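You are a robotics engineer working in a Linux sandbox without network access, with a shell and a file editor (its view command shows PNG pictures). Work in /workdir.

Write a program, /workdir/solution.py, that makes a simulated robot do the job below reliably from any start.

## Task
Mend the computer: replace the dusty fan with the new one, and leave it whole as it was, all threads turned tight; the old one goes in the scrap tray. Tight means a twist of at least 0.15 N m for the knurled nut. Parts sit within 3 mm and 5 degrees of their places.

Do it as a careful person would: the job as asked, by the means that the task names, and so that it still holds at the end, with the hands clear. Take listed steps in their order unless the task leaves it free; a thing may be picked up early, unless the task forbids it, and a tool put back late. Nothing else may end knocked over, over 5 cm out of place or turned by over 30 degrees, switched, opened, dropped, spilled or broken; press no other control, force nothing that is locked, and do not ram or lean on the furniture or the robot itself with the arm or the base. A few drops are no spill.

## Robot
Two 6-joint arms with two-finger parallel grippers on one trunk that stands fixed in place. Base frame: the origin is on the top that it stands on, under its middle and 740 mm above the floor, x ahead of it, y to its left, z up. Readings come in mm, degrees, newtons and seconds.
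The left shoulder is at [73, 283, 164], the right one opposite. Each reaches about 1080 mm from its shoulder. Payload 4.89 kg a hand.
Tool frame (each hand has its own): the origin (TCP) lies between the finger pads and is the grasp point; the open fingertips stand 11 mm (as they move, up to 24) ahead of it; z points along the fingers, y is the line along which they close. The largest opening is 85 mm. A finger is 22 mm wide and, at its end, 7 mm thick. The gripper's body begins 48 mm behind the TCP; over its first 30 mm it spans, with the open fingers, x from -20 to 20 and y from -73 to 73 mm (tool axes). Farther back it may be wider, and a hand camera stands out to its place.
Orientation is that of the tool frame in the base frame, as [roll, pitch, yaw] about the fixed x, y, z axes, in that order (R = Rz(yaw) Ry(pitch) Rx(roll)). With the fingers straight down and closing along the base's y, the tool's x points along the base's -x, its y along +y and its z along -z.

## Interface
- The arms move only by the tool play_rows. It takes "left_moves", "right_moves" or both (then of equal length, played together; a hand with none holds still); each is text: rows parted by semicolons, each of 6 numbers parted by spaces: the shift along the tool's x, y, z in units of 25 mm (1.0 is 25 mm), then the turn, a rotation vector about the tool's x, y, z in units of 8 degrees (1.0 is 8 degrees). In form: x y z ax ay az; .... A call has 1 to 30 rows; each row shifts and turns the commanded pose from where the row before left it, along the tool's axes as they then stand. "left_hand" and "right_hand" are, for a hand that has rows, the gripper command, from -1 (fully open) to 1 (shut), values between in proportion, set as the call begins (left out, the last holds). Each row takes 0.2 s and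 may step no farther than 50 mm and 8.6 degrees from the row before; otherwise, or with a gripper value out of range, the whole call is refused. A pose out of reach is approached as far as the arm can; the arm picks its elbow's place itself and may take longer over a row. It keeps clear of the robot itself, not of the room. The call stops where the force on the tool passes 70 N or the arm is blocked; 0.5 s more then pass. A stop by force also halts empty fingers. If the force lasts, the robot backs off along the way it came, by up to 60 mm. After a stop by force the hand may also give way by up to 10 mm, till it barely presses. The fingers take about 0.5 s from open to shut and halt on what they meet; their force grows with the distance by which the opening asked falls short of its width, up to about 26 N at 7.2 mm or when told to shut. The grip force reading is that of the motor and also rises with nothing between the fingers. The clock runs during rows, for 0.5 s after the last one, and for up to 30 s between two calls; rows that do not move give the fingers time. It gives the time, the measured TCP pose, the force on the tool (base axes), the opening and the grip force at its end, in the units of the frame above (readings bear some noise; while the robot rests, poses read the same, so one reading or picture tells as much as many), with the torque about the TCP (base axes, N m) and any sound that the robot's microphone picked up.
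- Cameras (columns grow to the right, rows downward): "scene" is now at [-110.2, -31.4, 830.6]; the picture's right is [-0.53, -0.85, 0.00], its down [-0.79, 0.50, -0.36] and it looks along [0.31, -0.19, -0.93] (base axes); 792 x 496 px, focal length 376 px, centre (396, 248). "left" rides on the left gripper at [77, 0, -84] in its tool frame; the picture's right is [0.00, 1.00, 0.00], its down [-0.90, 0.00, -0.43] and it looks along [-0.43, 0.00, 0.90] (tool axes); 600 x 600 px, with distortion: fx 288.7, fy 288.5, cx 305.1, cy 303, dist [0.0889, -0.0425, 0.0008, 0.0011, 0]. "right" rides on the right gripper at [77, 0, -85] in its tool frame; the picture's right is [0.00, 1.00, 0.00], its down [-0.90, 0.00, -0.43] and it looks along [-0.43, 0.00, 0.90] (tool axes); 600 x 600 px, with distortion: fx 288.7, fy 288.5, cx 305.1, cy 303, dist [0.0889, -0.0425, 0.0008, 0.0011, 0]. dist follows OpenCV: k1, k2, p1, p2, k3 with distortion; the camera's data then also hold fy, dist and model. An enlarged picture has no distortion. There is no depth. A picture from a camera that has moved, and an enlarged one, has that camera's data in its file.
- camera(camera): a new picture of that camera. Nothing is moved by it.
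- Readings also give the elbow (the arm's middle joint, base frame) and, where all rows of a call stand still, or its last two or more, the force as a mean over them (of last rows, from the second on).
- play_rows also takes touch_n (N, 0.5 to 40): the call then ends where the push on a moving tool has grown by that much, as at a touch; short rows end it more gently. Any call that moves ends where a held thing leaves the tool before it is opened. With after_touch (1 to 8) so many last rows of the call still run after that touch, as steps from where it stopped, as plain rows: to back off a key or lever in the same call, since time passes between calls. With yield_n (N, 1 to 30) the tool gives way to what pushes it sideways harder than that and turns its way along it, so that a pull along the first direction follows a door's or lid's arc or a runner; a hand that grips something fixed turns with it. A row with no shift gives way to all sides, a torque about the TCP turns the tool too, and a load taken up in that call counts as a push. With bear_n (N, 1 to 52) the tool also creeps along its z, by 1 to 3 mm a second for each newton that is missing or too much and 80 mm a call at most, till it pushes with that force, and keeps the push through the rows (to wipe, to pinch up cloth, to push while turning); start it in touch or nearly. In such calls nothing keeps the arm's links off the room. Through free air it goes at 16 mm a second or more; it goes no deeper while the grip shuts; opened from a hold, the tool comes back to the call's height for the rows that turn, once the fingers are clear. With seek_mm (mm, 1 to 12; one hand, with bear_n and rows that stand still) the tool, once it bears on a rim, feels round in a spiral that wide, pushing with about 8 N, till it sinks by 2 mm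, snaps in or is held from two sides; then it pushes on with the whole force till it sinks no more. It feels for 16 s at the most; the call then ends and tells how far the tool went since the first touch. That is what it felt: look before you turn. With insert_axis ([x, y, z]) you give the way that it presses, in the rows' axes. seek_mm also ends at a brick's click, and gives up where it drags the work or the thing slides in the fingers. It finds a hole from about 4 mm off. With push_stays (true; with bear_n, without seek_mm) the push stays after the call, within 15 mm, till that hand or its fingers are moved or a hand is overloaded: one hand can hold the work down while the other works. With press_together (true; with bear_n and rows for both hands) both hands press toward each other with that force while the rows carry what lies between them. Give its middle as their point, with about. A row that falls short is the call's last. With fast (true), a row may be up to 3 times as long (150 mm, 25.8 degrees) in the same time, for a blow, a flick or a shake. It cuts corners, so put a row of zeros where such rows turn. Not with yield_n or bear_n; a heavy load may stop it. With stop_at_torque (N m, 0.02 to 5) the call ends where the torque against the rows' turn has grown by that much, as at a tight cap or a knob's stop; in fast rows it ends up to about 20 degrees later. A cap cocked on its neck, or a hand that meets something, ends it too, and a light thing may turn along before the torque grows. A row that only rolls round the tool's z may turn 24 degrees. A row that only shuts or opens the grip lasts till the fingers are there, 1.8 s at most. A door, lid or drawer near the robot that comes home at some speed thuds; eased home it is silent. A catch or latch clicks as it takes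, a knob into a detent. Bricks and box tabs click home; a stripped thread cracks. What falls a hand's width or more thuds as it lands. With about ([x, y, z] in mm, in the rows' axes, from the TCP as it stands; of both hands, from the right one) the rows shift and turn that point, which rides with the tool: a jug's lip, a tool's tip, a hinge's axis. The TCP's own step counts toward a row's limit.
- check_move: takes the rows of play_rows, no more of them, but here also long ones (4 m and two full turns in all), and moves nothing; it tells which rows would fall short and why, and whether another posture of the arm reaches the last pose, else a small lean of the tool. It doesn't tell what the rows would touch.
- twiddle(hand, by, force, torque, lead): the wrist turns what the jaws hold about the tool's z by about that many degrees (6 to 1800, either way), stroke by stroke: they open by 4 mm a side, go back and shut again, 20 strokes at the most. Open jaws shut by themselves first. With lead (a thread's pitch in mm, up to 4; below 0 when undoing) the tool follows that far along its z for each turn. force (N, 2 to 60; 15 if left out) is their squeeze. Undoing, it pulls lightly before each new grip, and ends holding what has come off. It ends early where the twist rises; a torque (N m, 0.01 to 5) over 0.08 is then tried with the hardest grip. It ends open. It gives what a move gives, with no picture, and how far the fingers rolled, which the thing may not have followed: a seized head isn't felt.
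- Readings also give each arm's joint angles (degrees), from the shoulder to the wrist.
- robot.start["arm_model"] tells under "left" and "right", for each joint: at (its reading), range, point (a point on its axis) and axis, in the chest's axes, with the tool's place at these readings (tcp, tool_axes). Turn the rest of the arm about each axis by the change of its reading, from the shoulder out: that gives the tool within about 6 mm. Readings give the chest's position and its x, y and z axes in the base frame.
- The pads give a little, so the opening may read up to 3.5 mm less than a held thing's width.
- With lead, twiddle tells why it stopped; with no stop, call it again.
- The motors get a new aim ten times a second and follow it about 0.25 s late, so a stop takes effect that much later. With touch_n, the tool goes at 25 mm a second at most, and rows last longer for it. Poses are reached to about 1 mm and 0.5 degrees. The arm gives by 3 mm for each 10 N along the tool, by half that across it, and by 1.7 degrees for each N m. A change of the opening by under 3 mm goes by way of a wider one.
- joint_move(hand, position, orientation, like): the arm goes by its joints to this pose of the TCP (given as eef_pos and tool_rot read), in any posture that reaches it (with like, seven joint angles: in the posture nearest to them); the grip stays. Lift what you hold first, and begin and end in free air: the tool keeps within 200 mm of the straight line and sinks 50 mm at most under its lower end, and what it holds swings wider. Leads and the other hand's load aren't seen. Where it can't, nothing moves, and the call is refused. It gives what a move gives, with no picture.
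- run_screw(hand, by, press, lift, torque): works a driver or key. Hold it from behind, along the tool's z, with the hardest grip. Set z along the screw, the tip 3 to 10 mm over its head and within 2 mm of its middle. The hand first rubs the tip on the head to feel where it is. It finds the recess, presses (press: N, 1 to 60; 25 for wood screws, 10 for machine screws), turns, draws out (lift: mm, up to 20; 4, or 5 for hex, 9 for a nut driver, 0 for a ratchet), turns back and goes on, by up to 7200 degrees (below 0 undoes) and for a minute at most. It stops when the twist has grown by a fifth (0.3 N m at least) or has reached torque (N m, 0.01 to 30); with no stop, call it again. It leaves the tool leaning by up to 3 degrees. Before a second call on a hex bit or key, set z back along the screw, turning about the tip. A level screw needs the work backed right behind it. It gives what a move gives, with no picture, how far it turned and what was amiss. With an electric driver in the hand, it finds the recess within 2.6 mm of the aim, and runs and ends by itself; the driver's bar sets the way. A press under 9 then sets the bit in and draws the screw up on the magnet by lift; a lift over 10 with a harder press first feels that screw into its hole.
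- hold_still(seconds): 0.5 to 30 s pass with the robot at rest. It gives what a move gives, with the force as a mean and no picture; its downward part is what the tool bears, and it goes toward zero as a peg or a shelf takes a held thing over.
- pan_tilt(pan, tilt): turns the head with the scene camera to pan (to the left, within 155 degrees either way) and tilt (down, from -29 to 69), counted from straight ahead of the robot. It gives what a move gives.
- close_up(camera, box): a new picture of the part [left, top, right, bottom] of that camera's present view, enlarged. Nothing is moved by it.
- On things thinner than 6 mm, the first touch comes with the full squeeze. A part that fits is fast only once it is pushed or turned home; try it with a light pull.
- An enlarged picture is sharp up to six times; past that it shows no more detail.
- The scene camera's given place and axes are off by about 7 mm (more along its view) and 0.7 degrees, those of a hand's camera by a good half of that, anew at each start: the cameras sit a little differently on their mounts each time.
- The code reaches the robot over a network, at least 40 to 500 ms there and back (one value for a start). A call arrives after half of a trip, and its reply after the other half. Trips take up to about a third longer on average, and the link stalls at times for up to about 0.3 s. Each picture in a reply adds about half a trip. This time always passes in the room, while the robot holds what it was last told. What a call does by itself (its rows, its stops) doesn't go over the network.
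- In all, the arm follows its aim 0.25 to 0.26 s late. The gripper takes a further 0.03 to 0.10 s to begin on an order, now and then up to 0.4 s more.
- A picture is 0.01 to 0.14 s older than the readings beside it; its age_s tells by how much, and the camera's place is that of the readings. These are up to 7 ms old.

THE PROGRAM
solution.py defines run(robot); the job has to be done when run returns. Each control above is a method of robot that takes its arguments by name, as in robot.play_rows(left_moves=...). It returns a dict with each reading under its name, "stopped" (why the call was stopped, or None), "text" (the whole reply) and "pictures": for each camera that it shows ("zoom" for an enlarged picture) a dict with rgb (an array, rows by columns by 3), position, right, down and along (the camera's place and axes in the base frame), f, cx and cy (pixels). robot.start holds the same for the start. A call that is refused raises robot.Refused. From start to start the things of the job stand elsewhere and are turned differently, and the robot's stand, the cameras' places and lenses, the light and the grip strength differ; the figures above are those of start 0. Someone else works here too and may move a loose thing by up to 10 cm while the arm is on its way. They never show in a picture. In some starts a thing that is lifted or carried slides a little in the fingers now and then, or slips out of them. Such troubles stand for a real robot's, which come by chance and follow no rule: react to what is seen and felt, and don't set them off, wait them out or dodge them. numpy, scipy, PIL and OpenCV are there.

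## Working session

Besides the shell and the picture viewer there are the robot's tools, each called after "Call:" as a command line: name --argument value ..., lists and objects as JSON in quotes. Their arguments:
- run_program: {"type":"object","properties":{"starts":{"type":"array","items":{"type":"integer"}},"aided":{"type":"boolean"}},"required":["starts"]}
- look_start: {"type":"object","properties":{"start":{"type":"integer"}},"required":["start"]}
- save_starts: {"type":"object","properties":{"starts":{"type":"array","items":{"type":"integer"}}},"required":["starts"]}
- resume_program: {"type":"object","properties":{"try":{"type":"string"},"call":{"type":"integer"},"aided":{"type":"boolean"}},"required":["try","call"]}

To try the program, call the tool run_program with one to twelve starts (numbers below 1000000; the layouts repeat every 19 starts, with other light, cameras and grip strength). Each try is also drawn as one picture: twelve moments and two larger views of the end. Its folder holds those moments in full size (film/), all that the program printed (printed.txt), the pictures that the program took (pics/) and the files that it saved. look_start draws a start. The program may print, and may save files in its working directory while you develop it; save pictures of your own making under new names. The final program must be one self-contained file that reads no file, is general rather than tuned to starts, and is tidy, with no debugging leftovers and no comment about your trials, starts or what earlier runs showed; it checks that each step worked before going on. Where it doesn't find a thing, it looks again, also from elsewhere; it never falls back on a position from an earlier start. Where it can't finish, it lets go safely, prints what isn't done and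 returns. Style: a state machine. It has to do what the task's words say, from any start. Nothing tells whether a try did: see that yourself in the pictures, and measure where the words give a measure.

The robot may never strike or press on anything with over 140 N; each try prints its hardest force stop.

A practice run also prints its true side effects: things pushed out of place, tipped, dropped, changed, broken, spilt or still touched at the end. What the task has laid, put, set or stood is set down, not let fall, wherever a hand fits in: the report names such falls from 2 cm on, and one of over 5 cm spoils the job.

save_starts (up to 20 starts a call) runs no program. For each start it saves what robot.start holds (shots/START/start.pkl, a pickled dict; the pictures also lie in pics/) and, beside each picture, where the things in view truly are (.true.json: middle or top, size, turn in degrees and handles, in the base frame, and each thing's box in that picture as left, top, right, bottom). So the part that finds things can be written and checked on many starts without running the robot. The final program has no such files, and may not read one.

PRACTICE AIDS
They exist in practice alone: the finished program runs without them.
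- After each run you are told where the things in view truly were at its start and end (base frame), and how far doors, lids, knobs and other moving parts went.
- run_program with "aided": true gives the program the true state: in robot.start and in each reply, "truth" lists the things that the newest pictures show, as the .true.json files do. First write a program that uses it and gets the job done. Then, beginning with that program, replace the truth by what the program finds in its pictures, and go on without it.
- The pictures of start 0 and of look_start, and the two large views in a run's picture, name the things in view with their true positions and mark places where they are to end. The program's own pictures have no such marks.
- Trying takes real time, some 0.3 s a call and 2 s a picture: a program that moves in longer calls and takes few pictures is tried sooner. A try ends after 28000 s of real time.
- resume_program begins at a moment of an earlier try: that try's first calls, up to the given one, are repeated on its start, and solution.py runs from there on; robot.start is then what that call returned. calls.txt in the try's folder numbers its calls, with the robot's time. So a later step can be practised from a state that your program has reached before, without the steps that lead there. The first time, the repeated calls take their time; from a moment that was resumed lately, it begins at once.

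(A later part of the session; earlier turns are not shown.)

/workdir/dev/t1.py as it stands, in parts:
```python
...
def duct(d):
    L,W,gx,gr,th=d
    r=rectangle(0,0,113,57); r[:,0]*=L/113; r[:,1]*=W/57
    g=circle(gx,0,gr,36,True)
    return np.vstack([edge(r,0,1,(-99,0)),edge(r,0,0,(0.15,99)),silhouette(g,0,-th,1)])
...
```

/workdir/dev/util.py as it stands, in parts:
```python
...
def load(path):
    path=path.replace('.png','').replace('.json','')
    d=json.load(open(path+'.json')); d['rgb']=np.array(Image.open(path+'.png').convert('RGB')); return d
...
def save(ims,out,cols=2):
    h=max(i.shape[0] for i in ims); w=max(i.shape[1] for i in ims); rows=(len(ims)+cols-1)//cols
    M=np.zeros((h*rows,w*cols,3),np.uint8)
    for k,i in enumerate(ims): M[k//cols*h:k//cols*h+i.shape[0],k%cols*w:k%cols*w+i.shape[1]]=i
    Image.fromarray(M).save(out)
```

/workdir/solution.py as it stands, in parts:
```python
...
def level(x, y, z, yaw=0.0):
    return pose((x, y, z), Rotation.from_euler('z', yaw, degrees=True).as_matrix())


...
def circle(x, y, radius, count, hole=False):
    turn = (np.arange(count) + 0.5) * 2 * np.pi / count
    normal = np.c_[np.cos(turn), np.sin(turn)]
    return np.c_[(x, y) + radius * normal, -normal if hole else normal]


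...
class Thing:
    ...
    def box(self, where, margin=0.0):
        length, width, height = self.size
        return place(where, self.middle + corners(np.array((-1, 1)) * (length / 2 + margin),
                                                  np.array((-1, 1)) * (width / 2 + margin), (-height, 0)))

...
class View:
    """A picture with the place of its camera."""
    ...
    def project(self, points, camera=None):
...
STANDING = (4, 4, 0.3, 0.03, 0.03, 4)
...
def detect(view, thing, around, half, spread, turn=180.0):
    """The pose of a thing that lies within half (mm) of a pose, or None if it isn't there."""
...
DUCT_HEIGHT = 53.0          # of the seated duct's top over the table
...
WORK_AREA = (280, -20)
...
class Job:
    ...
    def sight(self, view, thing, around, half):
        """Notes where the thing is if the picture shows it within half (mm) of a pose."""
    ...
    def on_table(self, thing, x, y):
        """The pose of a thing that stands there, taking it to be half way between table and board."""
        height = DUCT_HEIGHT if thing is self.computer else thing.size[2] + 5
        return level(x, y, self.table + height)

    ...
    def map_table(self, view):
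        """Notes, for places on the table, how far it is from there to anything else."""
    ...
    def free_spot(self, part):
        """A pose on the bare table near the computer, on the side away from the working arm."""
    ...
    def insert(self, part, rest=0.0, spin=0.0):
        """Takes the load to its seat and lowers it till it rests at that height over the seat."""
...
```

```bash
            goal = where @ hand_at(*stand)
            if not self.arm.reaches(goal):
                continue
            self.arm.move(goal)
            self.arm.grip(85)
            view = self.look(whole.box(where, 20))
            own = detect(view, whole, level(*where[:3, 3], yaw_of(where)), 25 if sightings else 50, FREE, 10)
            if own is not None:
                sightings.append(Matches(view, outline, own, 0.8))
                self.correction, where = solve_mount(sightings, where)
        worst = max((np.median(np.abs(m.misses(where, m.view.given @ self.correction))) for m in sightings),
                    default=np.inf)
        if len(sightings) < 4 or worst > 0.3:
            self.correction = np.eye(4)
            raise Setback("the pictures of the computer don't agree", State.SURVEY)
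        self.computer.where = level(*where[:3, 3], yaw_of(where))
        return State.UNSCREW

    def unscrew(self):
        arm, nut, last = self.arm, self.nut, None
        for _ in range(12):
            rise = self.straddle_nut(-STROKE / 2)
            if rise is None:
                raise Setback('the nut is not on its stud')
            self.grip_nut()
            arm.roll(-STROKE)
            may_be_off = rise > THREAD - 1.1 or (last is not None and rise - last < 0.3)
            if may_be_off:
                start, nut.where = arm.aim, arm.pose @ DOWNWARD @ pose((0, 0, -nut.grip_height))
                if arm.feel(6, 4, 1) < 2.5:
                    nut.seated, nut.where = False, arm.pose @ DOWNWARD @ pose((0, 0, -nut.grip_height))
                    self.take_hold(nut, 0)
                    return State.STOW_NUT
                arm.move(start)
            last = rise
        raise Setback("the nut doesn't come off")

    def stow_nut(self):
        if not self.arm.load:
            self.pick(self.nut, range(0, 360, 30))
        self.put_aside()
        return State.STOW_DUCT

    def stow_duct(self):
        self.pick(self.duct, (0, 180))
        self.put_aside()
        return State.SCRAP_FAN

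    def scrap_fan(self):
        arm, fan, tray = self.arm, self.old_fan, self.tray
        self.find(tray)
        self.pick(fan, (0, 180) if fan.seated else (0, 90, 180, 270))
        for _ in range(4):
            goal, expected = self.place_in_tray(), tray.where
            self.travel(goal @ np.linalg.inv(arm.held))
            self.see_with_load(tray)
            if apart(expected, tray.where) < 3 and apart(arm.pose @ arm.held, goal) < 4:
                break
        else:
            raise Setback("the tray doesn't stay put")
        fan.open_gap = 62
        self.set_down(goal)
        self.check_scrapped()
        return State.INSPECT if self.new_fan.seated else State.FIT_FAN

    def check_scrapped(self):
        fan, tray = self.old_fan, self.tray
        self.find(tray)
        view = self.look(tray.box(tray.where, 10))
        if not self.sight(view, fan, raised(tray.where, -7), 50) or tray.distance(fan.box(fan.where)).max() > 0 \
                or fan.where[2, 3] > tray.where[2, 3]:
            raise Setback('the dusty fan is not in the tray', State.SCRAP_FAN)

    def fit_part(self, part, turns):
        self.find(self.computer) if self.tries else None
        self.fetch(part, turns)
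        self.insert(part)
        self.travel(self.arm.aim)
        self.check_seated(part)

    def fit_fan(self):
        self.fit_part(self.new_fan, (0, 90, 180, 270))
        return State.FIT_DUCT

    def fit_duct(self):
        self.fit_part(self.duct, (0, 180))
        return State.FIT_NUT

    def fit_nut(self):
        arm, nut = self.arm, self.nut
        self.fetch(nut, range(0, 360, 30))
        arm.held = pose(arm.held[:3, 3]) @ DOWNWARD
        self.insert(nut, rest=THREAD, spin=yaw_of(arm.aim) - yaw_of(self.computer.where))
        return State.RUN_NUT

    def run_nut(self):
        for _ in range(12):
            rise = self.straddle_nut(STROKE / 2)
            if rise is None:
                raise Setback('the nut is not on its stud', State.FIT_NUT)
            if rise < 0.5:
                return State.TIGHTEN
            self.grip_nut(21.5)
            self.arm.roll(STROKE, bear_n=4, stop_at_torque=0.08)
        raise Setback("the nut doesn't run down")

    def tighten(self):
        stops = 0
        for _ in range(6):
            rise = self.straddle_nut(60)
            if rise is None or rise > 0.9:
                raise Setback('the nut is not down on the duct', State.RUN_NUT)
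            if stops == 2:
                self.nut.seated = True
                return State.INSPECT
            self.grip_nut()
            before = self.arm.wrist(self.arm.pose)
            stopped = not self.arm.roll(120, 4, stop_at_torque=TIGHT if stops == 0 else 0.2)
            turned = before - self.arm.wrist(self.arm.pose)
            stops = stops + 1 if stopped and (stops == 0 or turned < 25) else 0
        raise Setback("the nut doesn't get tight")

    def inspect(self):
        self.check_scrapped()
        self.find(self.computer)
        self.check_seated(self.duct)
        self.check_seated(self.nut)
        self.withdraw()
        return State.DONE

    # ------------------------------------------------------------ the machine

    def let_go(self):
        """Leaves the hand empty and clear: a load goes to a free place."""
        for _ in range(3):
            try:
                if self.arm.load:
                    self.put_aside()
                else:
                    self.arm.grip(min(85, self.arm.gap + 12))
                    if self.computer.where is not None:
                        self.travel(self.arm.aim)
                return
            except (Setback, self.robot.Refused) as trouble:
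                print(f'While letting go: {trouble.args[0]}.')

    def work(self):
        state, failures = State.SURVEY, dict.fromkeys(State, 0)
        self.blocked = 0
        while state is not State.DONE and failures[state] < TRIES:
            self.tries = failures[state]
            try:
                state = getattr(self, state.name.lower())()
            except (Setback, self.robot.Refused) as trouble:
                print(f'Trying to {state.value}: {trouble.args[0]}.')
                failures[state] += 1
                self.let_go()
                if isinstance(trouble, Setback) and len(trouble.args) > 1:
                    state = trouble.args[1]
        if state is State.DONE:
            print('The fan is replaced, the computer is whole and the nut is tight.')
            return
        states = list(State)
        print('Not done: ' + '; '.join(left.value for left in states[states.index(state):-1]) + '.')
        try:
            self.withdraw()
        except (Setback, self.robot.Refused) as trouble:
            print(f'While drawing back: {trouble.args[0]}.')


def run(robot):
    Job(robot).work()
E
cat > dev/hook.py <<'E'


# ================= development hook =================
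import pickle, time, traceback
np.set_printoptions(suppress=True, precision=1, linewidth=200)
def _desc(T): return 'None' if T is None else '%s yaw %.1f tilt %.1f' % (T[:3, 3].round(1), yaw_of(T), tilt_of(T))
class _Spy:
    def __init__(s, robot):
        s._r = robot; s.start = robot.start; s.Refused = robot.Refused; s.n = 0; s.truth = {}; s.clock = 0
    def __getattr__(s, name):
        f = getattr(s._r, name)
        def call(**kw):
            rep = f(**kw)
            if name != 'check_move': s.n += 1
            s.clock = rep.get('clock', s.clock)
            for t in rep.get('truth') or []:
                if 'centre' in t: s.truth[t['name']] = t
            if name == 'play_rows' and 'left_moves' in kw:
                o = {k: v for k, v in kw.items() if k not in ('left_moves', 'insert_axis')}
                extra = [l[:110] for l in rep['text'].split('\n') if not l.startswith(('clock', 'left_', 'right_', 'chest', 'head', 'left joints', 'right joints'))]
                print('      #%d t=%.0f rows%d %s -> %s %s F%s Tz%.2f gap %.1f j6 %.0f %s' % (s.n, s.clock, kw['left_moves'].count(';') + 1, o or '', rep['left_eef_pos'], rep['left_tool_rot'], rep['left_ft_force'], rep['left_ft_torque'][2], rep['left_finger_gap'], rep['left_joint angles'][6], extra or ''))
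            elif name == 'check_move':
                if 'fall short' in rep['text']: print('      check:', rep['text'][:110])
            else: print('      #%d %s %s' % (s.n, name, kw if name != 'play_rows' else ''))
            return rep
        return call
_NAMES = {'nut': 'knurled nut', 'duct': 'air duct', 'dusty fan': 'dusty fan', 'new fan': 'fan', 'scrap tray': 'scrap tray', 'computer': 'class computer'}
def run(robot):
    global track, fit
    spy = _Spy(robot)
    fit0, track0, last = fit, track, {}
    def fit(*a, **k):
        last['r'] = fit0(*a, **k); return last['r']
    def track(view, thing, guess, spread, *a):
        w = track0(view, thing, guess, spread, *a); r = last['r']; t = spy.truth.get(_NAMES.get(thing.name))
        print('    see %s %s: %s share %.2f n %d%s%s' % (thing.name, 'ok' if w is not None else 'NO', _desc(r[0]), r[1], r[2],
              ' held %s' % difference(DOWNWARD, np.linalg.inv(view.tool) @ r[0]) if spread is HELD else '', ' | true %s %s tilt %s' % (t['centre'], t['yaw'], t['tilt']) if t else ''))
        return w
    if RESUME:
        job = pickle.loads(open(RESUME, 'rb').read()) if False else None
    job = Job(spy)
    for st in State:
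        if st is State.DONE: continue
        def wrap_state(f, st=st):
            def g():
                print('== %s after call %d t=%.0f' % (st.name, spy.n, spy.clock)); return f()
            return g
        setattr(job, st.name.lower(), wrap_state(getattr(job, st.name.lower())))
    try:
        job.work()
    except Exception:
        print(traceback.format_exc()); raise
    print('correction', difference(np.eye(4), job.correction), 'calls', spy.n, 't', spy.clock)
RESUME = None
E
cat > dev/build.sh <<'E'
#!/bin/sh
cd /workdir/dev
cat p1_geom.py p2_parts.py p3_view.py p4_search.py p5_arm.py p6_job.py > ../solution.py
[ "$1" = final ] || cat ${1:-hook}.py >> ../solution.py
python3 -c "import sys; sys.path.insert(0,'/workdir'); import solution" && wc -l ../solution.py
rm -rf /workdir/__pycache__
E
chmod +x dev/build.sh; dev/build.sh
```

```text
1283 ../solution.py
```

```bash
cd /workdir && cat > dev/t7.py <<'E'
import sys,glob,time,pickle; sys.path.insert(0,'dev'); sys.path.insert(0,'.')
from util import *
from solution import *
import solution as S
class R: pass
ims=[]
for f in ['runs/015_start17/pics/010_scene.png','runs/016_start4/pics/073_scene.png']+[f'shots/{s}/pics/000_scene.png' for s in range(19)]:
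    r=R(); r.start=pickle.load(open('shots/0/start.pkl','rb')); j=Job(r)
    v=View(load(f)); t=time.time()
    whole = Thing('computer', np.vstack([j.computer.outline, j.duct.outline]), looks_like_computer, j.computer.size, 360)
    j.computer.where=detect(v, whole, level(*WORK_AREA, DUCT_HEIGHT), 360, STANDING)
    j.map_table(v)
    for th in (j.new_fan,j.tray): j.sight(v,th,j.on_table(th,*WORK_AREA),360)
    j.nut.where=j.free_spot(j.nut); j.nut.seated=False; j.duct.where=j.free_spot(j.duct); j.duct.seated=False
    print(f[:18],'%.1f'%(time.time()-t),[(th.name[:4],None if th.where is None else th.where[:3,3].round().astype(int).tolist()) for th in j.things if th is not j.old_fan])
    im=v.picture['rgb'].copy(); b=j.bare[j.bare[:,3]>0]
    for u in v.project(b[::3,:3]).astype(int): cv2.circle(im,tuple(u.tolist()),0,(0,200,0))
    for th in j.things:
        if th.where is not None: cv2.polylines(im,[cv2.convexHull(v.project(th.box(th.where)).round().astype(np.int32))],True,(255,0,255))
    ims.append(im[60:470,100:700])
save(ims[:9],'/tmp/m1.png',3)
E
python3 dev/t7.py
```

```text
runs/015_start17/p 2.6 [('comp', [196, 34, 53]), ('scra', [169, -329, 24]), ('nut', [428, -8, 14]), ('duct', [448, -124, 14]), ('new ', [71, -145, 18])]
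runs/016_start4/pi 2.4 [('comp', [184, 128, 53]), ('scra', [189, -233, 24]), ('nut', [412, 128, 14]), ('duct', [436, 12, 14]), ('new ', [258, -98, 19])]
shots/0/pics/000_s 2.9 [('comp', [144, 117, 53]), ('scra', [176, -237, 30]), ('nut', [376, 116, 14]), ('duct', [396, 0, 14]), ('new ', [218, -58, 22])]
shots/1/pics/000_s 3.7 [('comp', [185, 82, 52]), ('scra', None), ('nut', [412, 40, 13]), ('duct', [440, -76, 13]), ('new ', [197, -61, 17])]
shots/2/pics/000_s 3.2 [('comp', [189, 127, 53]), ('scra', [205, -237, 41]), ('nut', [420, 124, 14]), ('duct', [440, 8, 14]), ('new ', [150, -95, 25])]
shots/3/pics/000_s 1.7 [('comp', [207, 41, 53]), ('scra', None), ('nut', [440, 40, 14]), ('duct', [460, -76, 14]), ('new ', [162, -175, 21])]
shots/4/pics/000_s 1.3 [('comp', [185, 127, 53]), ('scra', [191, -235, 23]), ('nut', [412, 124, 14]), ('duct', [436, 8, 14]), ('new ', [259, -100, 19])]
shots/5/pics/000_s 1.3 [('comp', [137, 134, 53]), ('scra', [140, -225, 32]), ('nut', [368, 132, 14]), ('duct', [388, 16, 14]), ('new ', [211, -99, 22])]
shots/6/pics/000_s 1.4 [('comp', [174, 87, 52]), ('scra', [165, -271, 33]), ('nut', [400, 84, 13]), ('duct', [420, -32, 13]), ('new ', [152, -58, 16])]
shots/7/pics/000_s 1.7 [('comp', [198, 132, 52]), ('scra', [189, -217, 38]), ('nut', [428, 132, 13]), ('duct', [448, 16, 13]), ('new ', [244, -26, 17])]
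shots/8/pics/000_s 1.5 [('comp', [216, 147, 53]), ('scra', [216, -211, 29]), ('nut', [452, 132, 14]), ('duct', [472, 16, 14]), ('new ', [266, -98, 26])]
shots/9/pics/000_s 2.5 [('comp', [252, 137, 53]), ('scra', [271, -226, 36]), ('nut', [488, 136, 14]), ('duct', [504, 20, 14]), ('new ', [254, -73, 23])]
shots/10/pics/000_ 2.1 [('comp', [187, 136, 53]), ('scra', [147, -226, 32]), ('nut', [416, 136, 14]), ('duct', [436, 20, 14]), ('new ', [264, -10, 19])]
shots/11/pics/000_ 2.6 [('comp', [189, 142, 53]), ('scra', [141, -212, 34]), ('nut', [416, 136, 14]), ('duct', [436, 20, 14]), ('new ', [272, -67, 18])]
shots/12/pics/000_ 2.7 [('comp', [188, 135, 53]), ('scra', [158, -234, 34]), ('nut', [420, 132, 14]), ('duct', [440, 16, 14]), ('new ', [144, -103, 20])]
shots/13/pics/000_ 3.5 [('comp', [134, 141, 54]), ('scra', [110, -226, 21]), ('nut', [368, 108, 15]), ('duct', [388, -8, 15]), ('new ', [101, -67, 25])]
shots/14/pics/000_ 2.6 [('comp', [186, 142, 53]), ('scra', [158, -216, 39]), ('nut', [416, 128, 14]), ('duct', [436, 12, 14]), ('new ', [125, -13, 22])]
shots/15/pics/000_ 2.7 [('comp', [187, 27, 53]), ('scra', None), ('nut', [416, 24, 14]), ('duct', [436, -92, 14]), ('new ', [190, -190, 21])]
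shots/16/pics/000_ 2.4 [('comp', [190, 138, 53]), ('scra', [178, -218, 38]), ('nut', [420, 124, 14]), ('duct', [440, 8, 14]), ('new ', [150, -1, 19])]
shots/17/pics/000_ 2.7 [('comp', [194, 33, 53]), ('scra', None), ('nut', [424, 32, 14]), ('duct', [444, -84, 14]), ('new ', [69, -146, 19])]
shots/18/pics/000_ 2.9 [('comp', [197, 129, 53]), ('scra', [191, -237, 30]), ('nut', [428, 128, 14]), ('duct', [448, 8, 14]), ('new ', [177, -102, 23])]
```

View /tmp/m1.png

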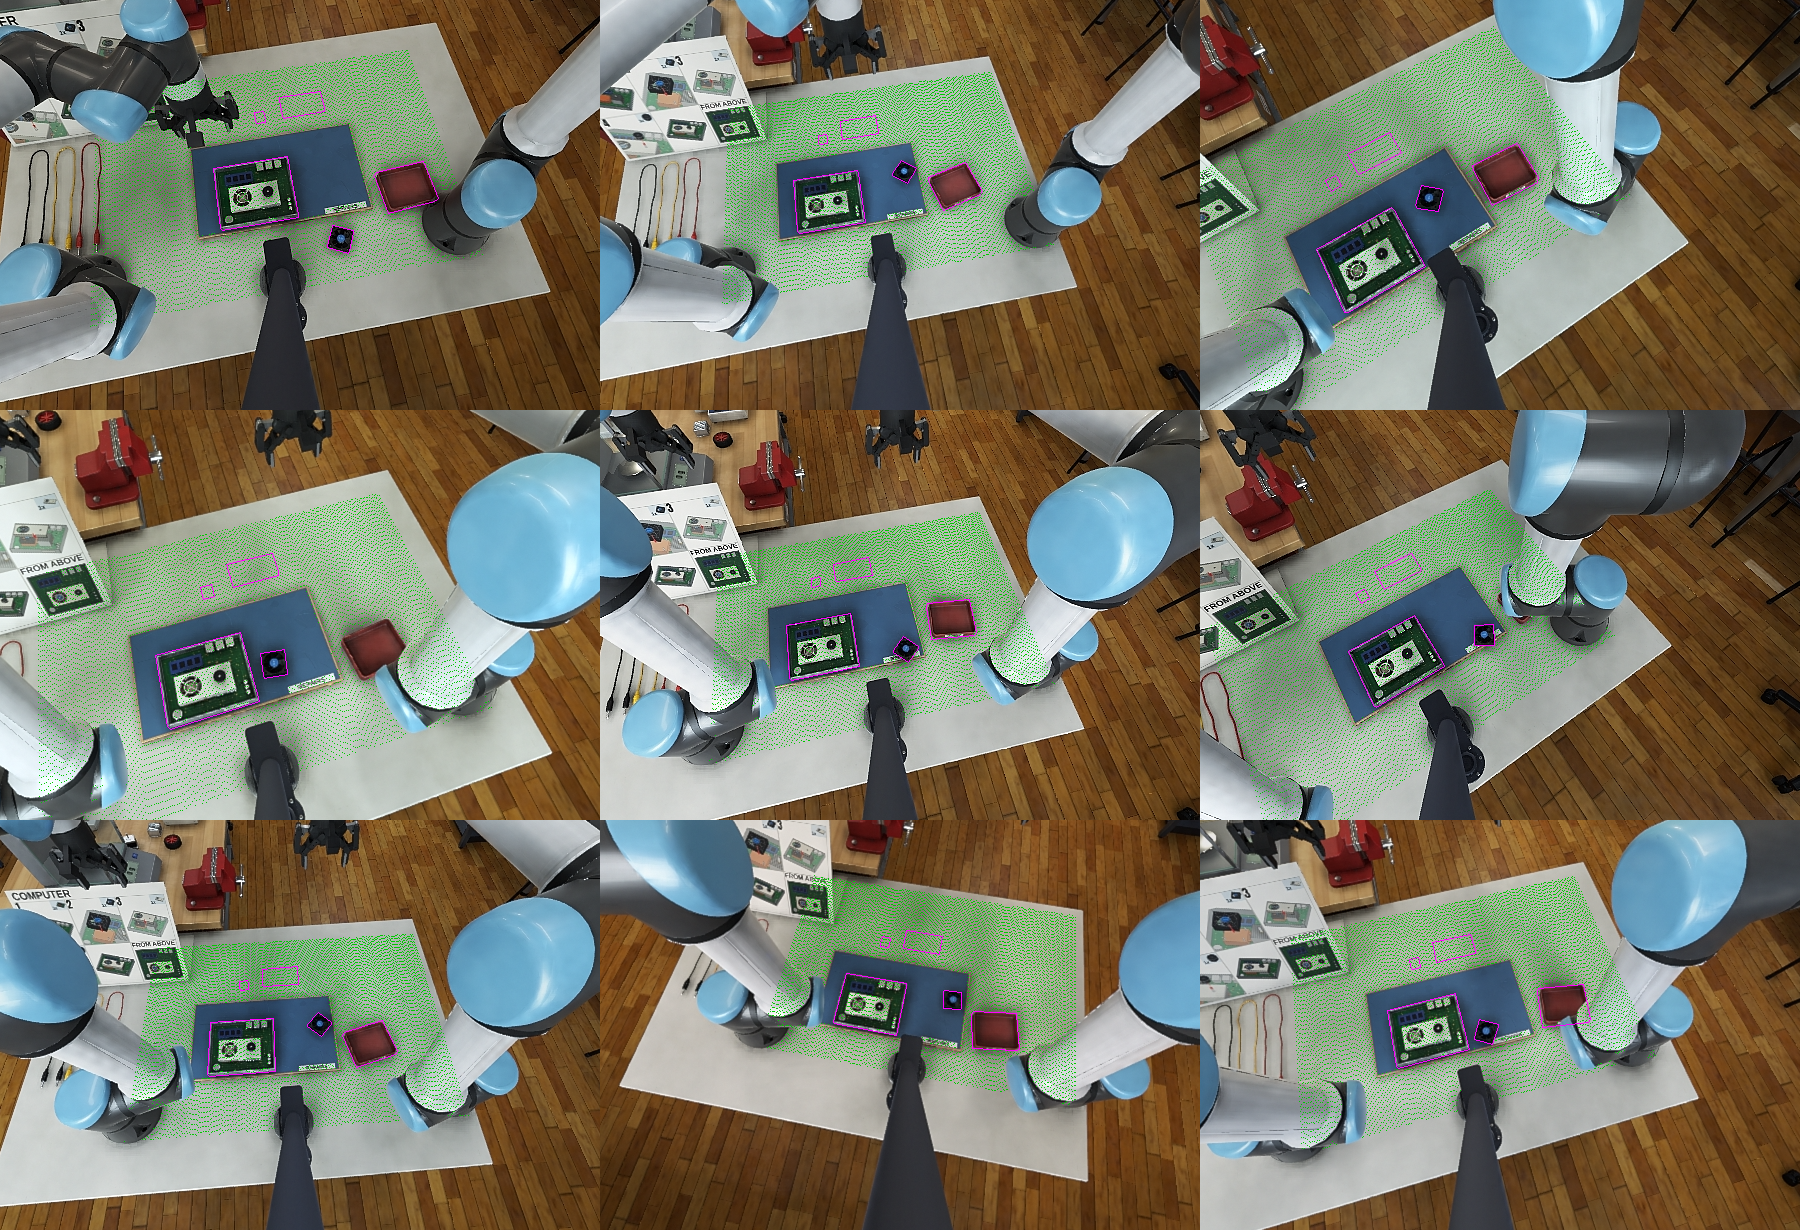

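```bash
cd /workdir; ls; ls dev runs; wc -l dev/p*.py dev/hook.py; cat dev/build.sh; cat dev/p1_geom.py dev/p2_parts.py
```

```text
dev
pics
runs
shots
solution.py
start0
dev:
base.py
build.sh
hook.py
layouts.py
mont.py
p1_geom.py
p2_parts.py
p3_view.py
p4_search.py
p5_arm.py
p6_job.py
reach.py
t0.py
t1.py
t2.py
t3.py
t4.py
t5.py
t6.py
t7.py
util.py
vis.py

runs:
002_start9
003_start9
004_start9
005_start9
006_start9
007_start9
008_start9
009_start9
010_start9
011_start9
012_start9
013_start9
014_start17
015_start17
016_start11
016_start4
  102 dev/p1_geom.py
  106 dev/p2_parts.py
  130 dev/p3_view.py
  109 dev/p4_search.py
  135 dev/p5_arm.py
  647 dev/p6_job.py
   54 dev/hook.py
 1283 total
#!/bin/sh
cd /workdir/dev
cat p1_geom.py p2_parts.py p3_view.py p4_search.py p5_arm.py p6_job.py > ../solution.py
[ "$1" = final ] || cat ${1:-hook}.py >> ../solution.py
python3 -c "import sys; sys.path.insert(0,'/workdir'); import solution" && wc -l ../solution.py
rm -rf /workdir/__pycache__
"""Replaces the computer's dusty fan with the new one.

The right arm is swung out of the way and the left one does the job: nut off, duct off, old fan
into the tray, new fan on its pins, duct on, nut on and tight. Things are found by fitting their
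outlines to pictures, and every step is checked by sight or touch before the next begins.
"""
from dataclasses import dataclass
from enum import Enum
from typing import Callable

import cv2
import numpy as np
from scipy.optimize import least_squares
from scipy.spatial.transform import Rotation


# ---------------------------------------------------------------- poses (4 x 4, mm and degrees)

def pose(position=(0, 0, 0), rotation=np.eye(3)):
    t = np.eye(4)
    t[:3, :3], t[:3, 3] = rotation, position
    return t


def level(x, y, z, yaw=0.0):
    return pose((x, y, z), Rotation.from_euler('z', yaw, degrees=True).as_matrix())


def nudge(step):
    """The pose for a shift and a rotation vector, six numbers."""
    return pose(step[:3], Rotation.from_rotvec(step[3:6], degrees=True).as_matrix())


def difference(a, b):
    """The six numbers that nudge pose a to pose b."""
    t = np.linalg.inv(a) @ b
    return np.r_[t[:3, 3], Rotation.from_matrix(t[:3, :3]).as_rotvec(degrees=True)]


def raised(t, by):
    return pose((0, 0, by)) @ t


def place(t, points):
    return np.asarray(points, float) @ t[:3, :3].T + t[:3, 3]


def yaw_of(t):
    return float(np.degrees(np.arctan2(t[1, 0], t[0, 0])))


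def tilt_of(t):
    return float(np.degrees(np.arccos(np.clip(t[2, 2], -1, 1))))


def apart(a, b):
    """The level distance between two poses."""
    return float(np.hypot(*(a[:2, 3] - b[:2, 3])))


def wrap(angle, period=360.0):
    return (angle + period / 2) % period - period / 2


def corners(x, y, z):
    return np.array([(a, b, c) for a in x for b in y for c in z], float)


# ---------------------------------------------------------------- outlines of things

def rectangle(x, y, length, width, pitch=3.0, margin=1.0):
    """Points along a rectangle, each with its outward normal."""
    rows = []
    for side in (-1, 1):
        for s in np.linspace(-1, 1, max(2, round(length / pitch))) * (length / 2 - margin):
            rows.append((x + s, y + side * width / 2, 0, side))
        for s in np.linspace(-1, 1, max(2, round(width / pitch))) * (width / 2 - margin):
            rows.append((x + side * length / 2, y + s, side, 0))
    return np.array(rows)


def circle(x, y, radius, count, hole=False):
    turn = (np.arange(count) + 0.5) * 2 * np.pi / count
    normal = np.c_[np.cos(turn), np.sin(turn)]
    return np.c_[(x, y) + radius * normal, -normal if hole else normal]


def edge(line, z, shade, slopes=(-99, 99)):
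    """An edge at height z. Shade: +1 or -1 as the thing is lighter or darker than what lies
    beyond the edge, 0 for either. Slopes: how far out along the normal the camera may stand,
    for each mm of its height, for the edge to show."""
    one = np.ones((len(line), 1))
    return np.c_[line[:, :2], z * one, line[:, 2:], 0 * one, shade * one, one * slopes]


def silhouette(line, top, bottom, shade):
    """A wall shows its upper edge where it faces away, its lower one where it faces the camera."""
    return np.vstack([edge(line, top, shade, (-99, 0)), edge(line, bottom, shade, (0, 99))])


def shifted(outline, by):
    return outline + np.r_[by, np.zeros(6)]


# ---------------------------------------------------------------- the things of the job
# Each thing's frame has its origin in the middle of its top face. The computer's frame is that
# of the seated duct, with x pointing from the fan to the stud.

FAN_X, STUD_X = -27.55, 32.4


def computer_outline():
    rim_inside = rectangle(2.4, 17.9, 174.5, 144.5, 6, 2) * (1, 1, -1, -1)
    return np.vstack(
        [edge(rectangle(2.4, 17.9, 179.6, 149.6, 6, 2), -19.6, 0, (-99, 0)), edge(rim_inside, -19.6, 1),
         edge(rectangle(-32.5, 61, 67.6, 27.7, 5, 1.5), -27.15, 0, (-99, 0)),
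         edge(circle(-67.2, -36.8, 9.55, 14), -28.9, 1)]
        + [edge(rectangle(44.4 + 22 * k, 78.9, 15.55, 19.8, 4, 1.5), -20.3, 1) for k in (-1, 0, 1)]
        + [edge(circle(77.2, -26.05 + 11 * k, 3.8, 8), -23.6, 1) for k in (-1, 0, 1)]
        + [edge(rectangle(-56.5 + 16 * k, 61, 11.1, 14.1, 4, 1.5), -26.2, -1, (-99, 0.1)) for k in range(4)])


def duct_outline():
    rim = rectangle(0, 0, 112.6, 56.6, 3, 1.5)
    return np.vstack([edge(rim, 0, 1, (-99, 0)), edge(rim, 0, 0, (0.15, 99)),
                      edge(rim[rim[:, 2] < 0.5], -13.6, 1, (0.1, 99)),
                      silhouette(circle(FAN_X, 0, 21.9, 48, hole=True), 0, -2.3, 1),
                      silhouette(circle(STUD_X, 0, 3.2, 12, hole=True), 0, -2.3, 0)])


def nut_outline():
    return silhouette(circle(0, 0, 12.25, 48), -1, -7.9, -1)


def fan_outline(shade):
    rim = rectangle(0, 0, 50, 50, 2.5)
    return np.vstack([silhouette(rim, 0, -15, shade), edge(rim, 0, 0, (0.12, 99)),
                      edge(circle(0, 0, 8.9, 32), 0, 1), edge(circle(0, 0, 22.9, 24, hole=True), 0, 1)]
                     + [edge(circle(x, y, 2.2, 6, hole=True), 0, 1) for x in (-20, 20) for y in (-20, 20)])


def tray_outline():
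    return np.vstack([edge(rectangle(0, 0, 119.5, 99.5, 4, 12), -1, -1, (-99, 0.25)),
                      edge(rectangle(0, 0, 114, 94, 8, 12) * (1, 1, -1, -1), -1, 1)])


def lightness(view, where, points):
    return view.colour(place(where, points)).mean()


def ring(radius, z=0.0):
    return edge(circle(0, 0, radius, 24), z, 0)[:, :3]


def looks_like_duct(view, where):
    top = view.colour(place(where, corners((2, 10, 50), (-22, -12, 12, 22), (0,))))
    return top.min() > 0.7 * top.max() and top.mean() > 1.15 * lightness(view, where, ring(17) + (FAN_X, 0, 0))


def looks_like_nut(view, where):
    top = view.colour(place(where, ring(8)))
    return top.mean() < 95 and top.max() - top.min() < 30


def has_blue_label(view, where):
    red, _, blue = view.colour(place(where, ring(6)))
    return blue > 1.3 * red and blue > 1.5 * lightness(view, where, ring(16))


def has_dusty_label(view, where):
    red, _, blue = view.colour(place(where, ring(6)))
    return red > 0.95 * blue and red > 1.25 * lightness(view, where, ring(14))


def looks_like_tray(view, where):
    red, green, blue = view.colour(place(where, edge(rectangle(0, 0, 112, 92, 6, 12), -2, 0)[:, :3]))
    return red > 1.35 * max(green, blue)


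def looks_like_computer(view, where):
    red, green, _ = view.colour(place(where, corners(range(-60, 70, 8), (-44, -38, 36, 42), (-32,))))
    return green > 1.05 * red


@dataclass(eq=False)
class Thing:
    name: str
    outline: np.ndarray
    looks_right: Callable
    size: tuple                 # length, width and height
    period: float               # the turn after which its outline repeats; 0 for a round thing
    middle: tuple = (0, 0, 0)   # of the top of its box, in its frame
    grip_height: float = 0      # of the TCP over its top
    open_gap: float = 0         # of the fingers as they come down round it
    seat: np.ndarray = None     # its pose in the computer's frame
    entry: float = 0            # how far over its seat it can first touch
    seated: bool = False
    where: np.ndarray = None    # its pose when last seen

    def box(self, where, margin=0.0):
        length, width, height = self.size
        return place(where, self.middle + corners(np.array((-1, 1)) * (length / 2 + margin),
                                                  np.array((-1, 1)) * (width / 2 + margin), (-height, 0)))

    def distance(self, points):
        """The level distance of points from its box; below 0 inside."""
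        beyond = np.abs(place(np.linalg.inv(self.where), points) - self.middle)[..., :2] - np.divide(self.size[:2], 2)
        return np.linalg.norm(np.maximum(beyond, 0), axis=-1) + np.minimum(beyond.max(-1), 0)
```

```bash
cd /workdir; cat dev/p3_view.py dev/p4_search.py
```

```text
# ---------------------------------------------------------------- pictures

def camera_pose(picture):
    axes = np.column_stack([picture['right'], picture['down'], picture['along']])
    return pose(picture['position'], Rotation.from_matrix(axes).as_matrix())


class View:
    """A picture with the place of its camera."""

    def __init__(self, picture, correction=np.eye(4)):
        self.picture = picture
        self.image = cv2.GaussianBlur(picture['rgb'].astype(np.float32), (0, 0), 0.8)
        self.given = camera_pose(picture)
        self.camera = self.given @ correction
        self.clear = np.ones(self.image.shape[:2], np.uint8)

    def project(self, points, camera=None):
        camera = self.camera if camera is None else camera
        local = (np.asarray(points, float) - camera[:3, 3]) @ camera[:3, :3]
        depth = np.maximum(local[..., 2], 1.0)
        x, y = np.clip(local[..., 0] / depth, -1.4, 1.4), np.clip(local[..., 1] / depth, -1.4, 1.4)
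        pic = self.picture
        if pic.get('dist') is not None:
            k1, k2, p1, p2, k3 = pic['dist']
            r2 = np.minimum(x * x + y * y, 2.2)
            gain = 1 + r2 * (k1 + r2 * (k2 + r2 * k3))
            x, y = (x * gain + 2 * p1 * x * y + p2 * (r2 + 2 * x * x),
                    y * gain + 2 * p2 * x * y + p1 * (r2 + 2 * y * y))
        return np.stack([pic['cx'] - 0.5 + pic['f'] * x, pic['cy'] - 0.5 + pic.get('fy', pic['f']) * y], -1)

    def pixel_mm(self, point):
        """The width of a pixel at that point."""
        return float(np.linalg.norm(point - self.camera[:3, 3]) / self.picture['f'])

    def hide(self, points):
        """Leaves out the part of the picture that the body with these corners covers."""
        hull = cv2.convexHull(self.project(points).round().astype(np.int32))
        cv2.fillConvexPoly(self.clear, hull, 0)

    def sample(self, points):
        """Colours at a two-dimensional array of points, and which of them are in plain view."""
        at = self.project(points).astype(np.float32)
        return (cv2.remap(self.image, at, None, cv2.INTER_LINEAR, borderMode=cv2.BORDER_REPLICATE),
                cv2.remap(self.clear, at, None, cv2.INTER_NEAREST) > 0)

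    def colour(self, points):
        """The median colour of those points that are in view."""
        rgb, clear = self.sample(points[None])
        return np.median(rgb[clear], axis=0) + 1 if clear.any() else np.full(3, np.nan)

    def plan(self, frame, half, step):
        """The frame's xy plane as seen from straight above: columns along x, rows along y."""
        count = np.round(np.broadcast_to(half, 2) / step).astype(int)
        x, y = np.meshgrid(*(np.arange(-n, n + 1) * step for n in count))
        return self.sample(place(frame, np.stack([x, y, 0 * x], -1)))


def showing(outline, where, view):
    """Those points of an outline whose edges face the camera in the right way."""
    toward = place(np.linalg.inv(where), view.camera[:3, 3]) - outline[:, :3]
    slope = (toward * outline[:, 3:6]).sum(1) / np.maximum(toward[:, 2], 1)
    return outline[(slope > outline[:, 7]) & (slope <= outline[:, 8])]


class Matches:
    """The edges that a picture shows within reach (mm) of an outline's points."""

    def __init__(self, view, outline, where, reach):
        points = showing(outline, where, view)
        pixel = view.pixel_mm(where[:3, 3])
        step = max(0.5 * pixel, reach / 20)
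        count = max(4, int(np.ceil(reach / step)))
        across = np.arange(-count - 1, count + 2) * step
        normal = points[:, None, 3:6]
        line = points[:, None, :3] + across[:, None] * normal
        samples = [view.sample(place(where, line + shift * np.cross(normal, (0, 0, 1))))
                   for shift in (-0.4, 0, 0.4)]
        rgb = np.mean([colours for colours, _ in samples], axis=0)
        clear = samples[1][1][:, count - 3:count + 6].all(1)

        fall = (rgb[:, :-2] - rgb[:, 2:]) * pixel / step
        shade = points[:, 6:7]
        strength = np.where(shade == 0, np.sqrt((fall ** 2).mean(2)), shade * fall.mean(2))
        contrast = strength / (rgb[:, 1:-1].mean(2) + 25)
        peak = (strength[:, 1:-1] >= strength[:, :-2]) & (strength[:, 1:-1] > strength[:, 2:])
        merit = (peak & samples[1][1][:, 2:-2]) * np.sqrt(np.maximum(contrast[:, 1:-1], 0))
        best = (merit * np.exp(-(across[2:-2] / (count * step)) ** 2)).argmax(1)
        row = np.arange(len(points))
        found = clear & (merit[row, best] > np.sqrt(LEAST_CONTRAST))
        a, b, c = (strength[row, best + k] for k in range(3))
        offset = across[best + 2] + step * 0.5 * (a - c) / np.minimum(a - 2 * b + c, -1e-6)

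        self.view, self.in_view, self.pixel = view, int(clear.sum()), pixel
        self.points, offset = points[found], offset[found]
        on_edge = self.points[:, :3] + offset[:, None] * self.points[:, 3:6]
        self.seen = view.project(place(where, on_edge))
        along = view.project(place(where, on_edge + np.cross(self.points[:, 3:6], (0, 0, 1)))) - self.seen
        self.across = along[:, ::-1] * (1, -1) * pixel / np.linalg.norm(along, axis=1, keepdims=True)

    def misses(self, where, camera=None):
        """How far (mm) each point lies off its edge with the thing at that pose."""
        at = self.view.project(place(where, self.points[:, :3]), camera)
        return ((at - self.seen) * self.across).sum(1)


LEAST_CONTRAST = 0.035


def softened(misses, scale):
    """Residuals whose squares grow only slowly past the scale, so that stray edges count little."""
    return np.sign(misses) * np.sqrt(np.log1p((misses / scale) ** 2))


def fit(view, outline, guess, spread, reaches=(3.0, 1.5, 0.8)):
    """Moves an outline onto the picture's edges; spread is the guess's doubt on each of six axes.
    Gives the pose, the share of the points in view that lie on an edge, and their number."""
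    step, spread = np.zeros(6), np.asarray(spread, float)
    for reach in reaches:
        matches = Matches(view, outline, guess @ nudge(step), reach)
        if len(matches.points) < 8:
            return guess, 0.0, matches.in_view
        scale = max(reach / 4, 0.5 * matches.pixel)
        step = least_squares(lambda s: np.r_[softened(matches.misses(guess @ nudge(s)), scale), s / spread],
                             step, method='lm', max_nfev=80).x
    where = guess @ nudge(step)
    on_edge = np.abs(matches.misses(where)) < max(0.45, 0.7 * matches.pixel)
    return where, on_edge.sum() / max(matches.in_view, 1), matches.in_view


def edge_fields(view, frame, half, step):
    """Over a plane: the direction in which it gets lighter, and the doubled direction of its edges."""
    fine = int(np.clip(np.ceil(step / view.pixel_mm(frame[:3, 3]) / 1.5), 1, 4))
    rgb, clear = view.plan(frame, half, step / fine)
    rgb = np.log(cv2.blur(rgb, (fine | 1, fine | 1))[::fine, ::fine] + 20)
    clear = cv2.erode(clear[::fine, ::fine].astype(np.uint8), np.ones((3, 3), np.uint8))
    gx, gy = cv2.Sobel(rgb, cv2.CV_32F, 1, 0, scale=1 / 8), cv2.Sobel(rgb, cv2.CV_32F, 0, 1, scale=1 / 8)
    lx, ly = gx.mean(2), gy.mean(2)
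    light = clear / (np.hypot(lx, ly) + 0.05)
    either = clear / ((gx ** 2 + gy ** 2).mean(2) + 0.05 ** 2)
    fields = lx * light, ly * light, (gx ** 2 - gy ** 2).mean(2) * either, 2 * (gx * gy).mean(2) * either
    return [cv2.GaussianBlur(field, (0, 0), 0.5) for field in fields]


def sweep(view, outline, around, half, turn, step, count=4):
    """The level poses at which an outline matches the picture best, within half (mm) of a pose
    and turn (degrees) to either side of its yaw."""
    radius = np.hypot(outline[:, 0], outline[:, 1]).max()
    cells, margin = int(np.ceil(half / step)), int(np.ceil(radius / step)) + 1
    size, fields = 2 * cells + 1, {}
    best, best_yaw = np.full((size, size), -1, np.float32), np.zeros((size, size))
    stride = max(1, round(len(outline) / 220))
    steps = int(np.ceil(np.radians(turn) * radius / (1.6 * step)))
    for yaw in yaw_of(around) + np.linspace(-turn, turn, 2 * steps + 1):
        points = showing(outline[::stride], level(*around[:3, 3], yaw), view)
        spin = level(0, 0, 0, yaw)
        score = np.zeros((size, size), np.float32)
        for at, (nx, ny, _), shade in zip(place(spin, points[:, :3]), place(spin, points[:, 3:6]), points[:, 6]):
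            height = 3 * round(at[2] / 3)
            if height not in fields:
                frame = pose(around[:3, 3] + (0, 0, height))
                fields[height] = edge_fields(view, frame, (cells + margin) * step, step)
            u, v = margin + round(at[0] / step), margin + round(at[1] / step)
            lx, ly, c, s = (field[v:v + size, u:u + size] for field in fields[height])
            a, b, wa, wb = (lx, ly, -shade * nx, -shade * ny) if shade else (c, s, nx * nx - ny * ny, 2 * nx * ny)
            score += cv2.addWeighted(a, float(wa), b, float(wb), 0)
        score /= len(points)
        best_yaw[score > best] = yaw
        best = np.maximum(best, score)
    found = []
    for _ in range(count):
        v, u = np.unravel_index(best.argmax(), best.shape)
        if best[v, u] < 0.1:
            break
        found.append(level(*around[:3, 3] + ((u - cells) * step, (v - cells) * step, 0), best_yaw[v, u]))
        cv2.circle(best, (int(u), int(v)), int(np.ceil(8 / step)), -1, -1)
    return found


# How far a guess may be off: along and about a thing's x, y and z.
STANDING = (4, 4, 0.3, 0.03, 0.03, 4)
LYING = (4, 4, 4, 0.03, 0.03, 4)
HELD = (3, 0.3, 2, 0.2, 3, 0.7)
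FREE = (6, 6, 6, 3, 3, 4)
LEAST_SHARE = 0.55


def track(view, thing, guess, spread, reaches=(3.0, 1.5, 0.8)):
    """The pose of a thing that lies close to a guess, or None if it isn't there."""
    where, share, in_view = fit(view, thing.outline, guess, spread, reaches)
    enough = in_view > 0.25 * len(showing(thing.outline, where, view))
    return where if share > LEAST_SHARE and enough and thing.looks_right(view, where) else None


def detect(view, thing, around, half, spread, turn=180.0):
    """The pose of a thing that lies within half (mm) of a pose, or None if it isn't there."""
    step = float(np.clip(thing.size[0] / 50, 1.2, 2.5) * np.clip(half / 200, 1, 1.3))
    step = max(step, 0.8 * view.pixel_mm(around[:3, 3]))
    for guess in sweep(view, thing.outline, around, half, min(turn, thing.period / 2), step):
        where = track(view, thing, guess, spread, (2 * step + 1, 3.0, 1.5, 0.8))
        if where is not None:
            return where
    return None


LABEL_STROKES = ([(-4.3, 0.9), (-3.4, 1.4), (-3.4, -1.4)], [(-4.3, -1.4), (-2.6, -1.4)],
                 [(-2.0, 0.8), (-1.6, 1.35), (-0.8, 1.35), (-0.4, 0.7), (-2.0, -1.4), (-0.3, -1.4)],
                 [(1.9, 1.5), (3.1, -1.5), (4.3, 1.5)])


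def read_label(view, where):
    """A fan's pose, turned by the quarter turns that make its '12 V' read along its x."""
    drawn = np.zeros((101, 101), np.uint8)
    cv2.polylines(drawn, [np.round(np.array(line) * 10 + 50).astype(np.int32) for line in LABEL_STROKES],
                  False, 255, 5)
    drawn = cv2.GaussianBlur(drawn.astype(np.float32), (0, 0), 2.5)

    def likeness(candidate):
        seen = view.plan(candidate, 5.6, 0.1)[0].min(2)
        return cv2.matchTemplate(seen, drawn, cv2.TM_CCOEFF_NORMED).max()

    return max((where @ level(0, 0, 0, turn) for turn in (0, 90, 180, 270)), key=likeness)


def solve_mount(sightings, where):
    """From edges of one thing in several pictures: the error of the camera's place, and the thing's pose."""
    doubt = np.array((4, 4, 4, 0.5, 0.5, 0.5, 30, 30, 8, 0.2, 0.2, 10))

    def residuals(x, scale):
        thing, correction = where @ nudge(x[6:]), nudge(x[:6])
        misses = np.concatenate([m.misses(thing, m.view.given @ correction) for m in sightings])
        return np.r_[softened(misses, scale) * max(scale, 1), x / doubt]

    x = np.zeros(12)
    for scale in (4, 0.3):
        x = least_squares(residuals, x, args=(scale,), method='lm').x
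    return nudge(x[:6]), where @ nudge(x[6:])
```

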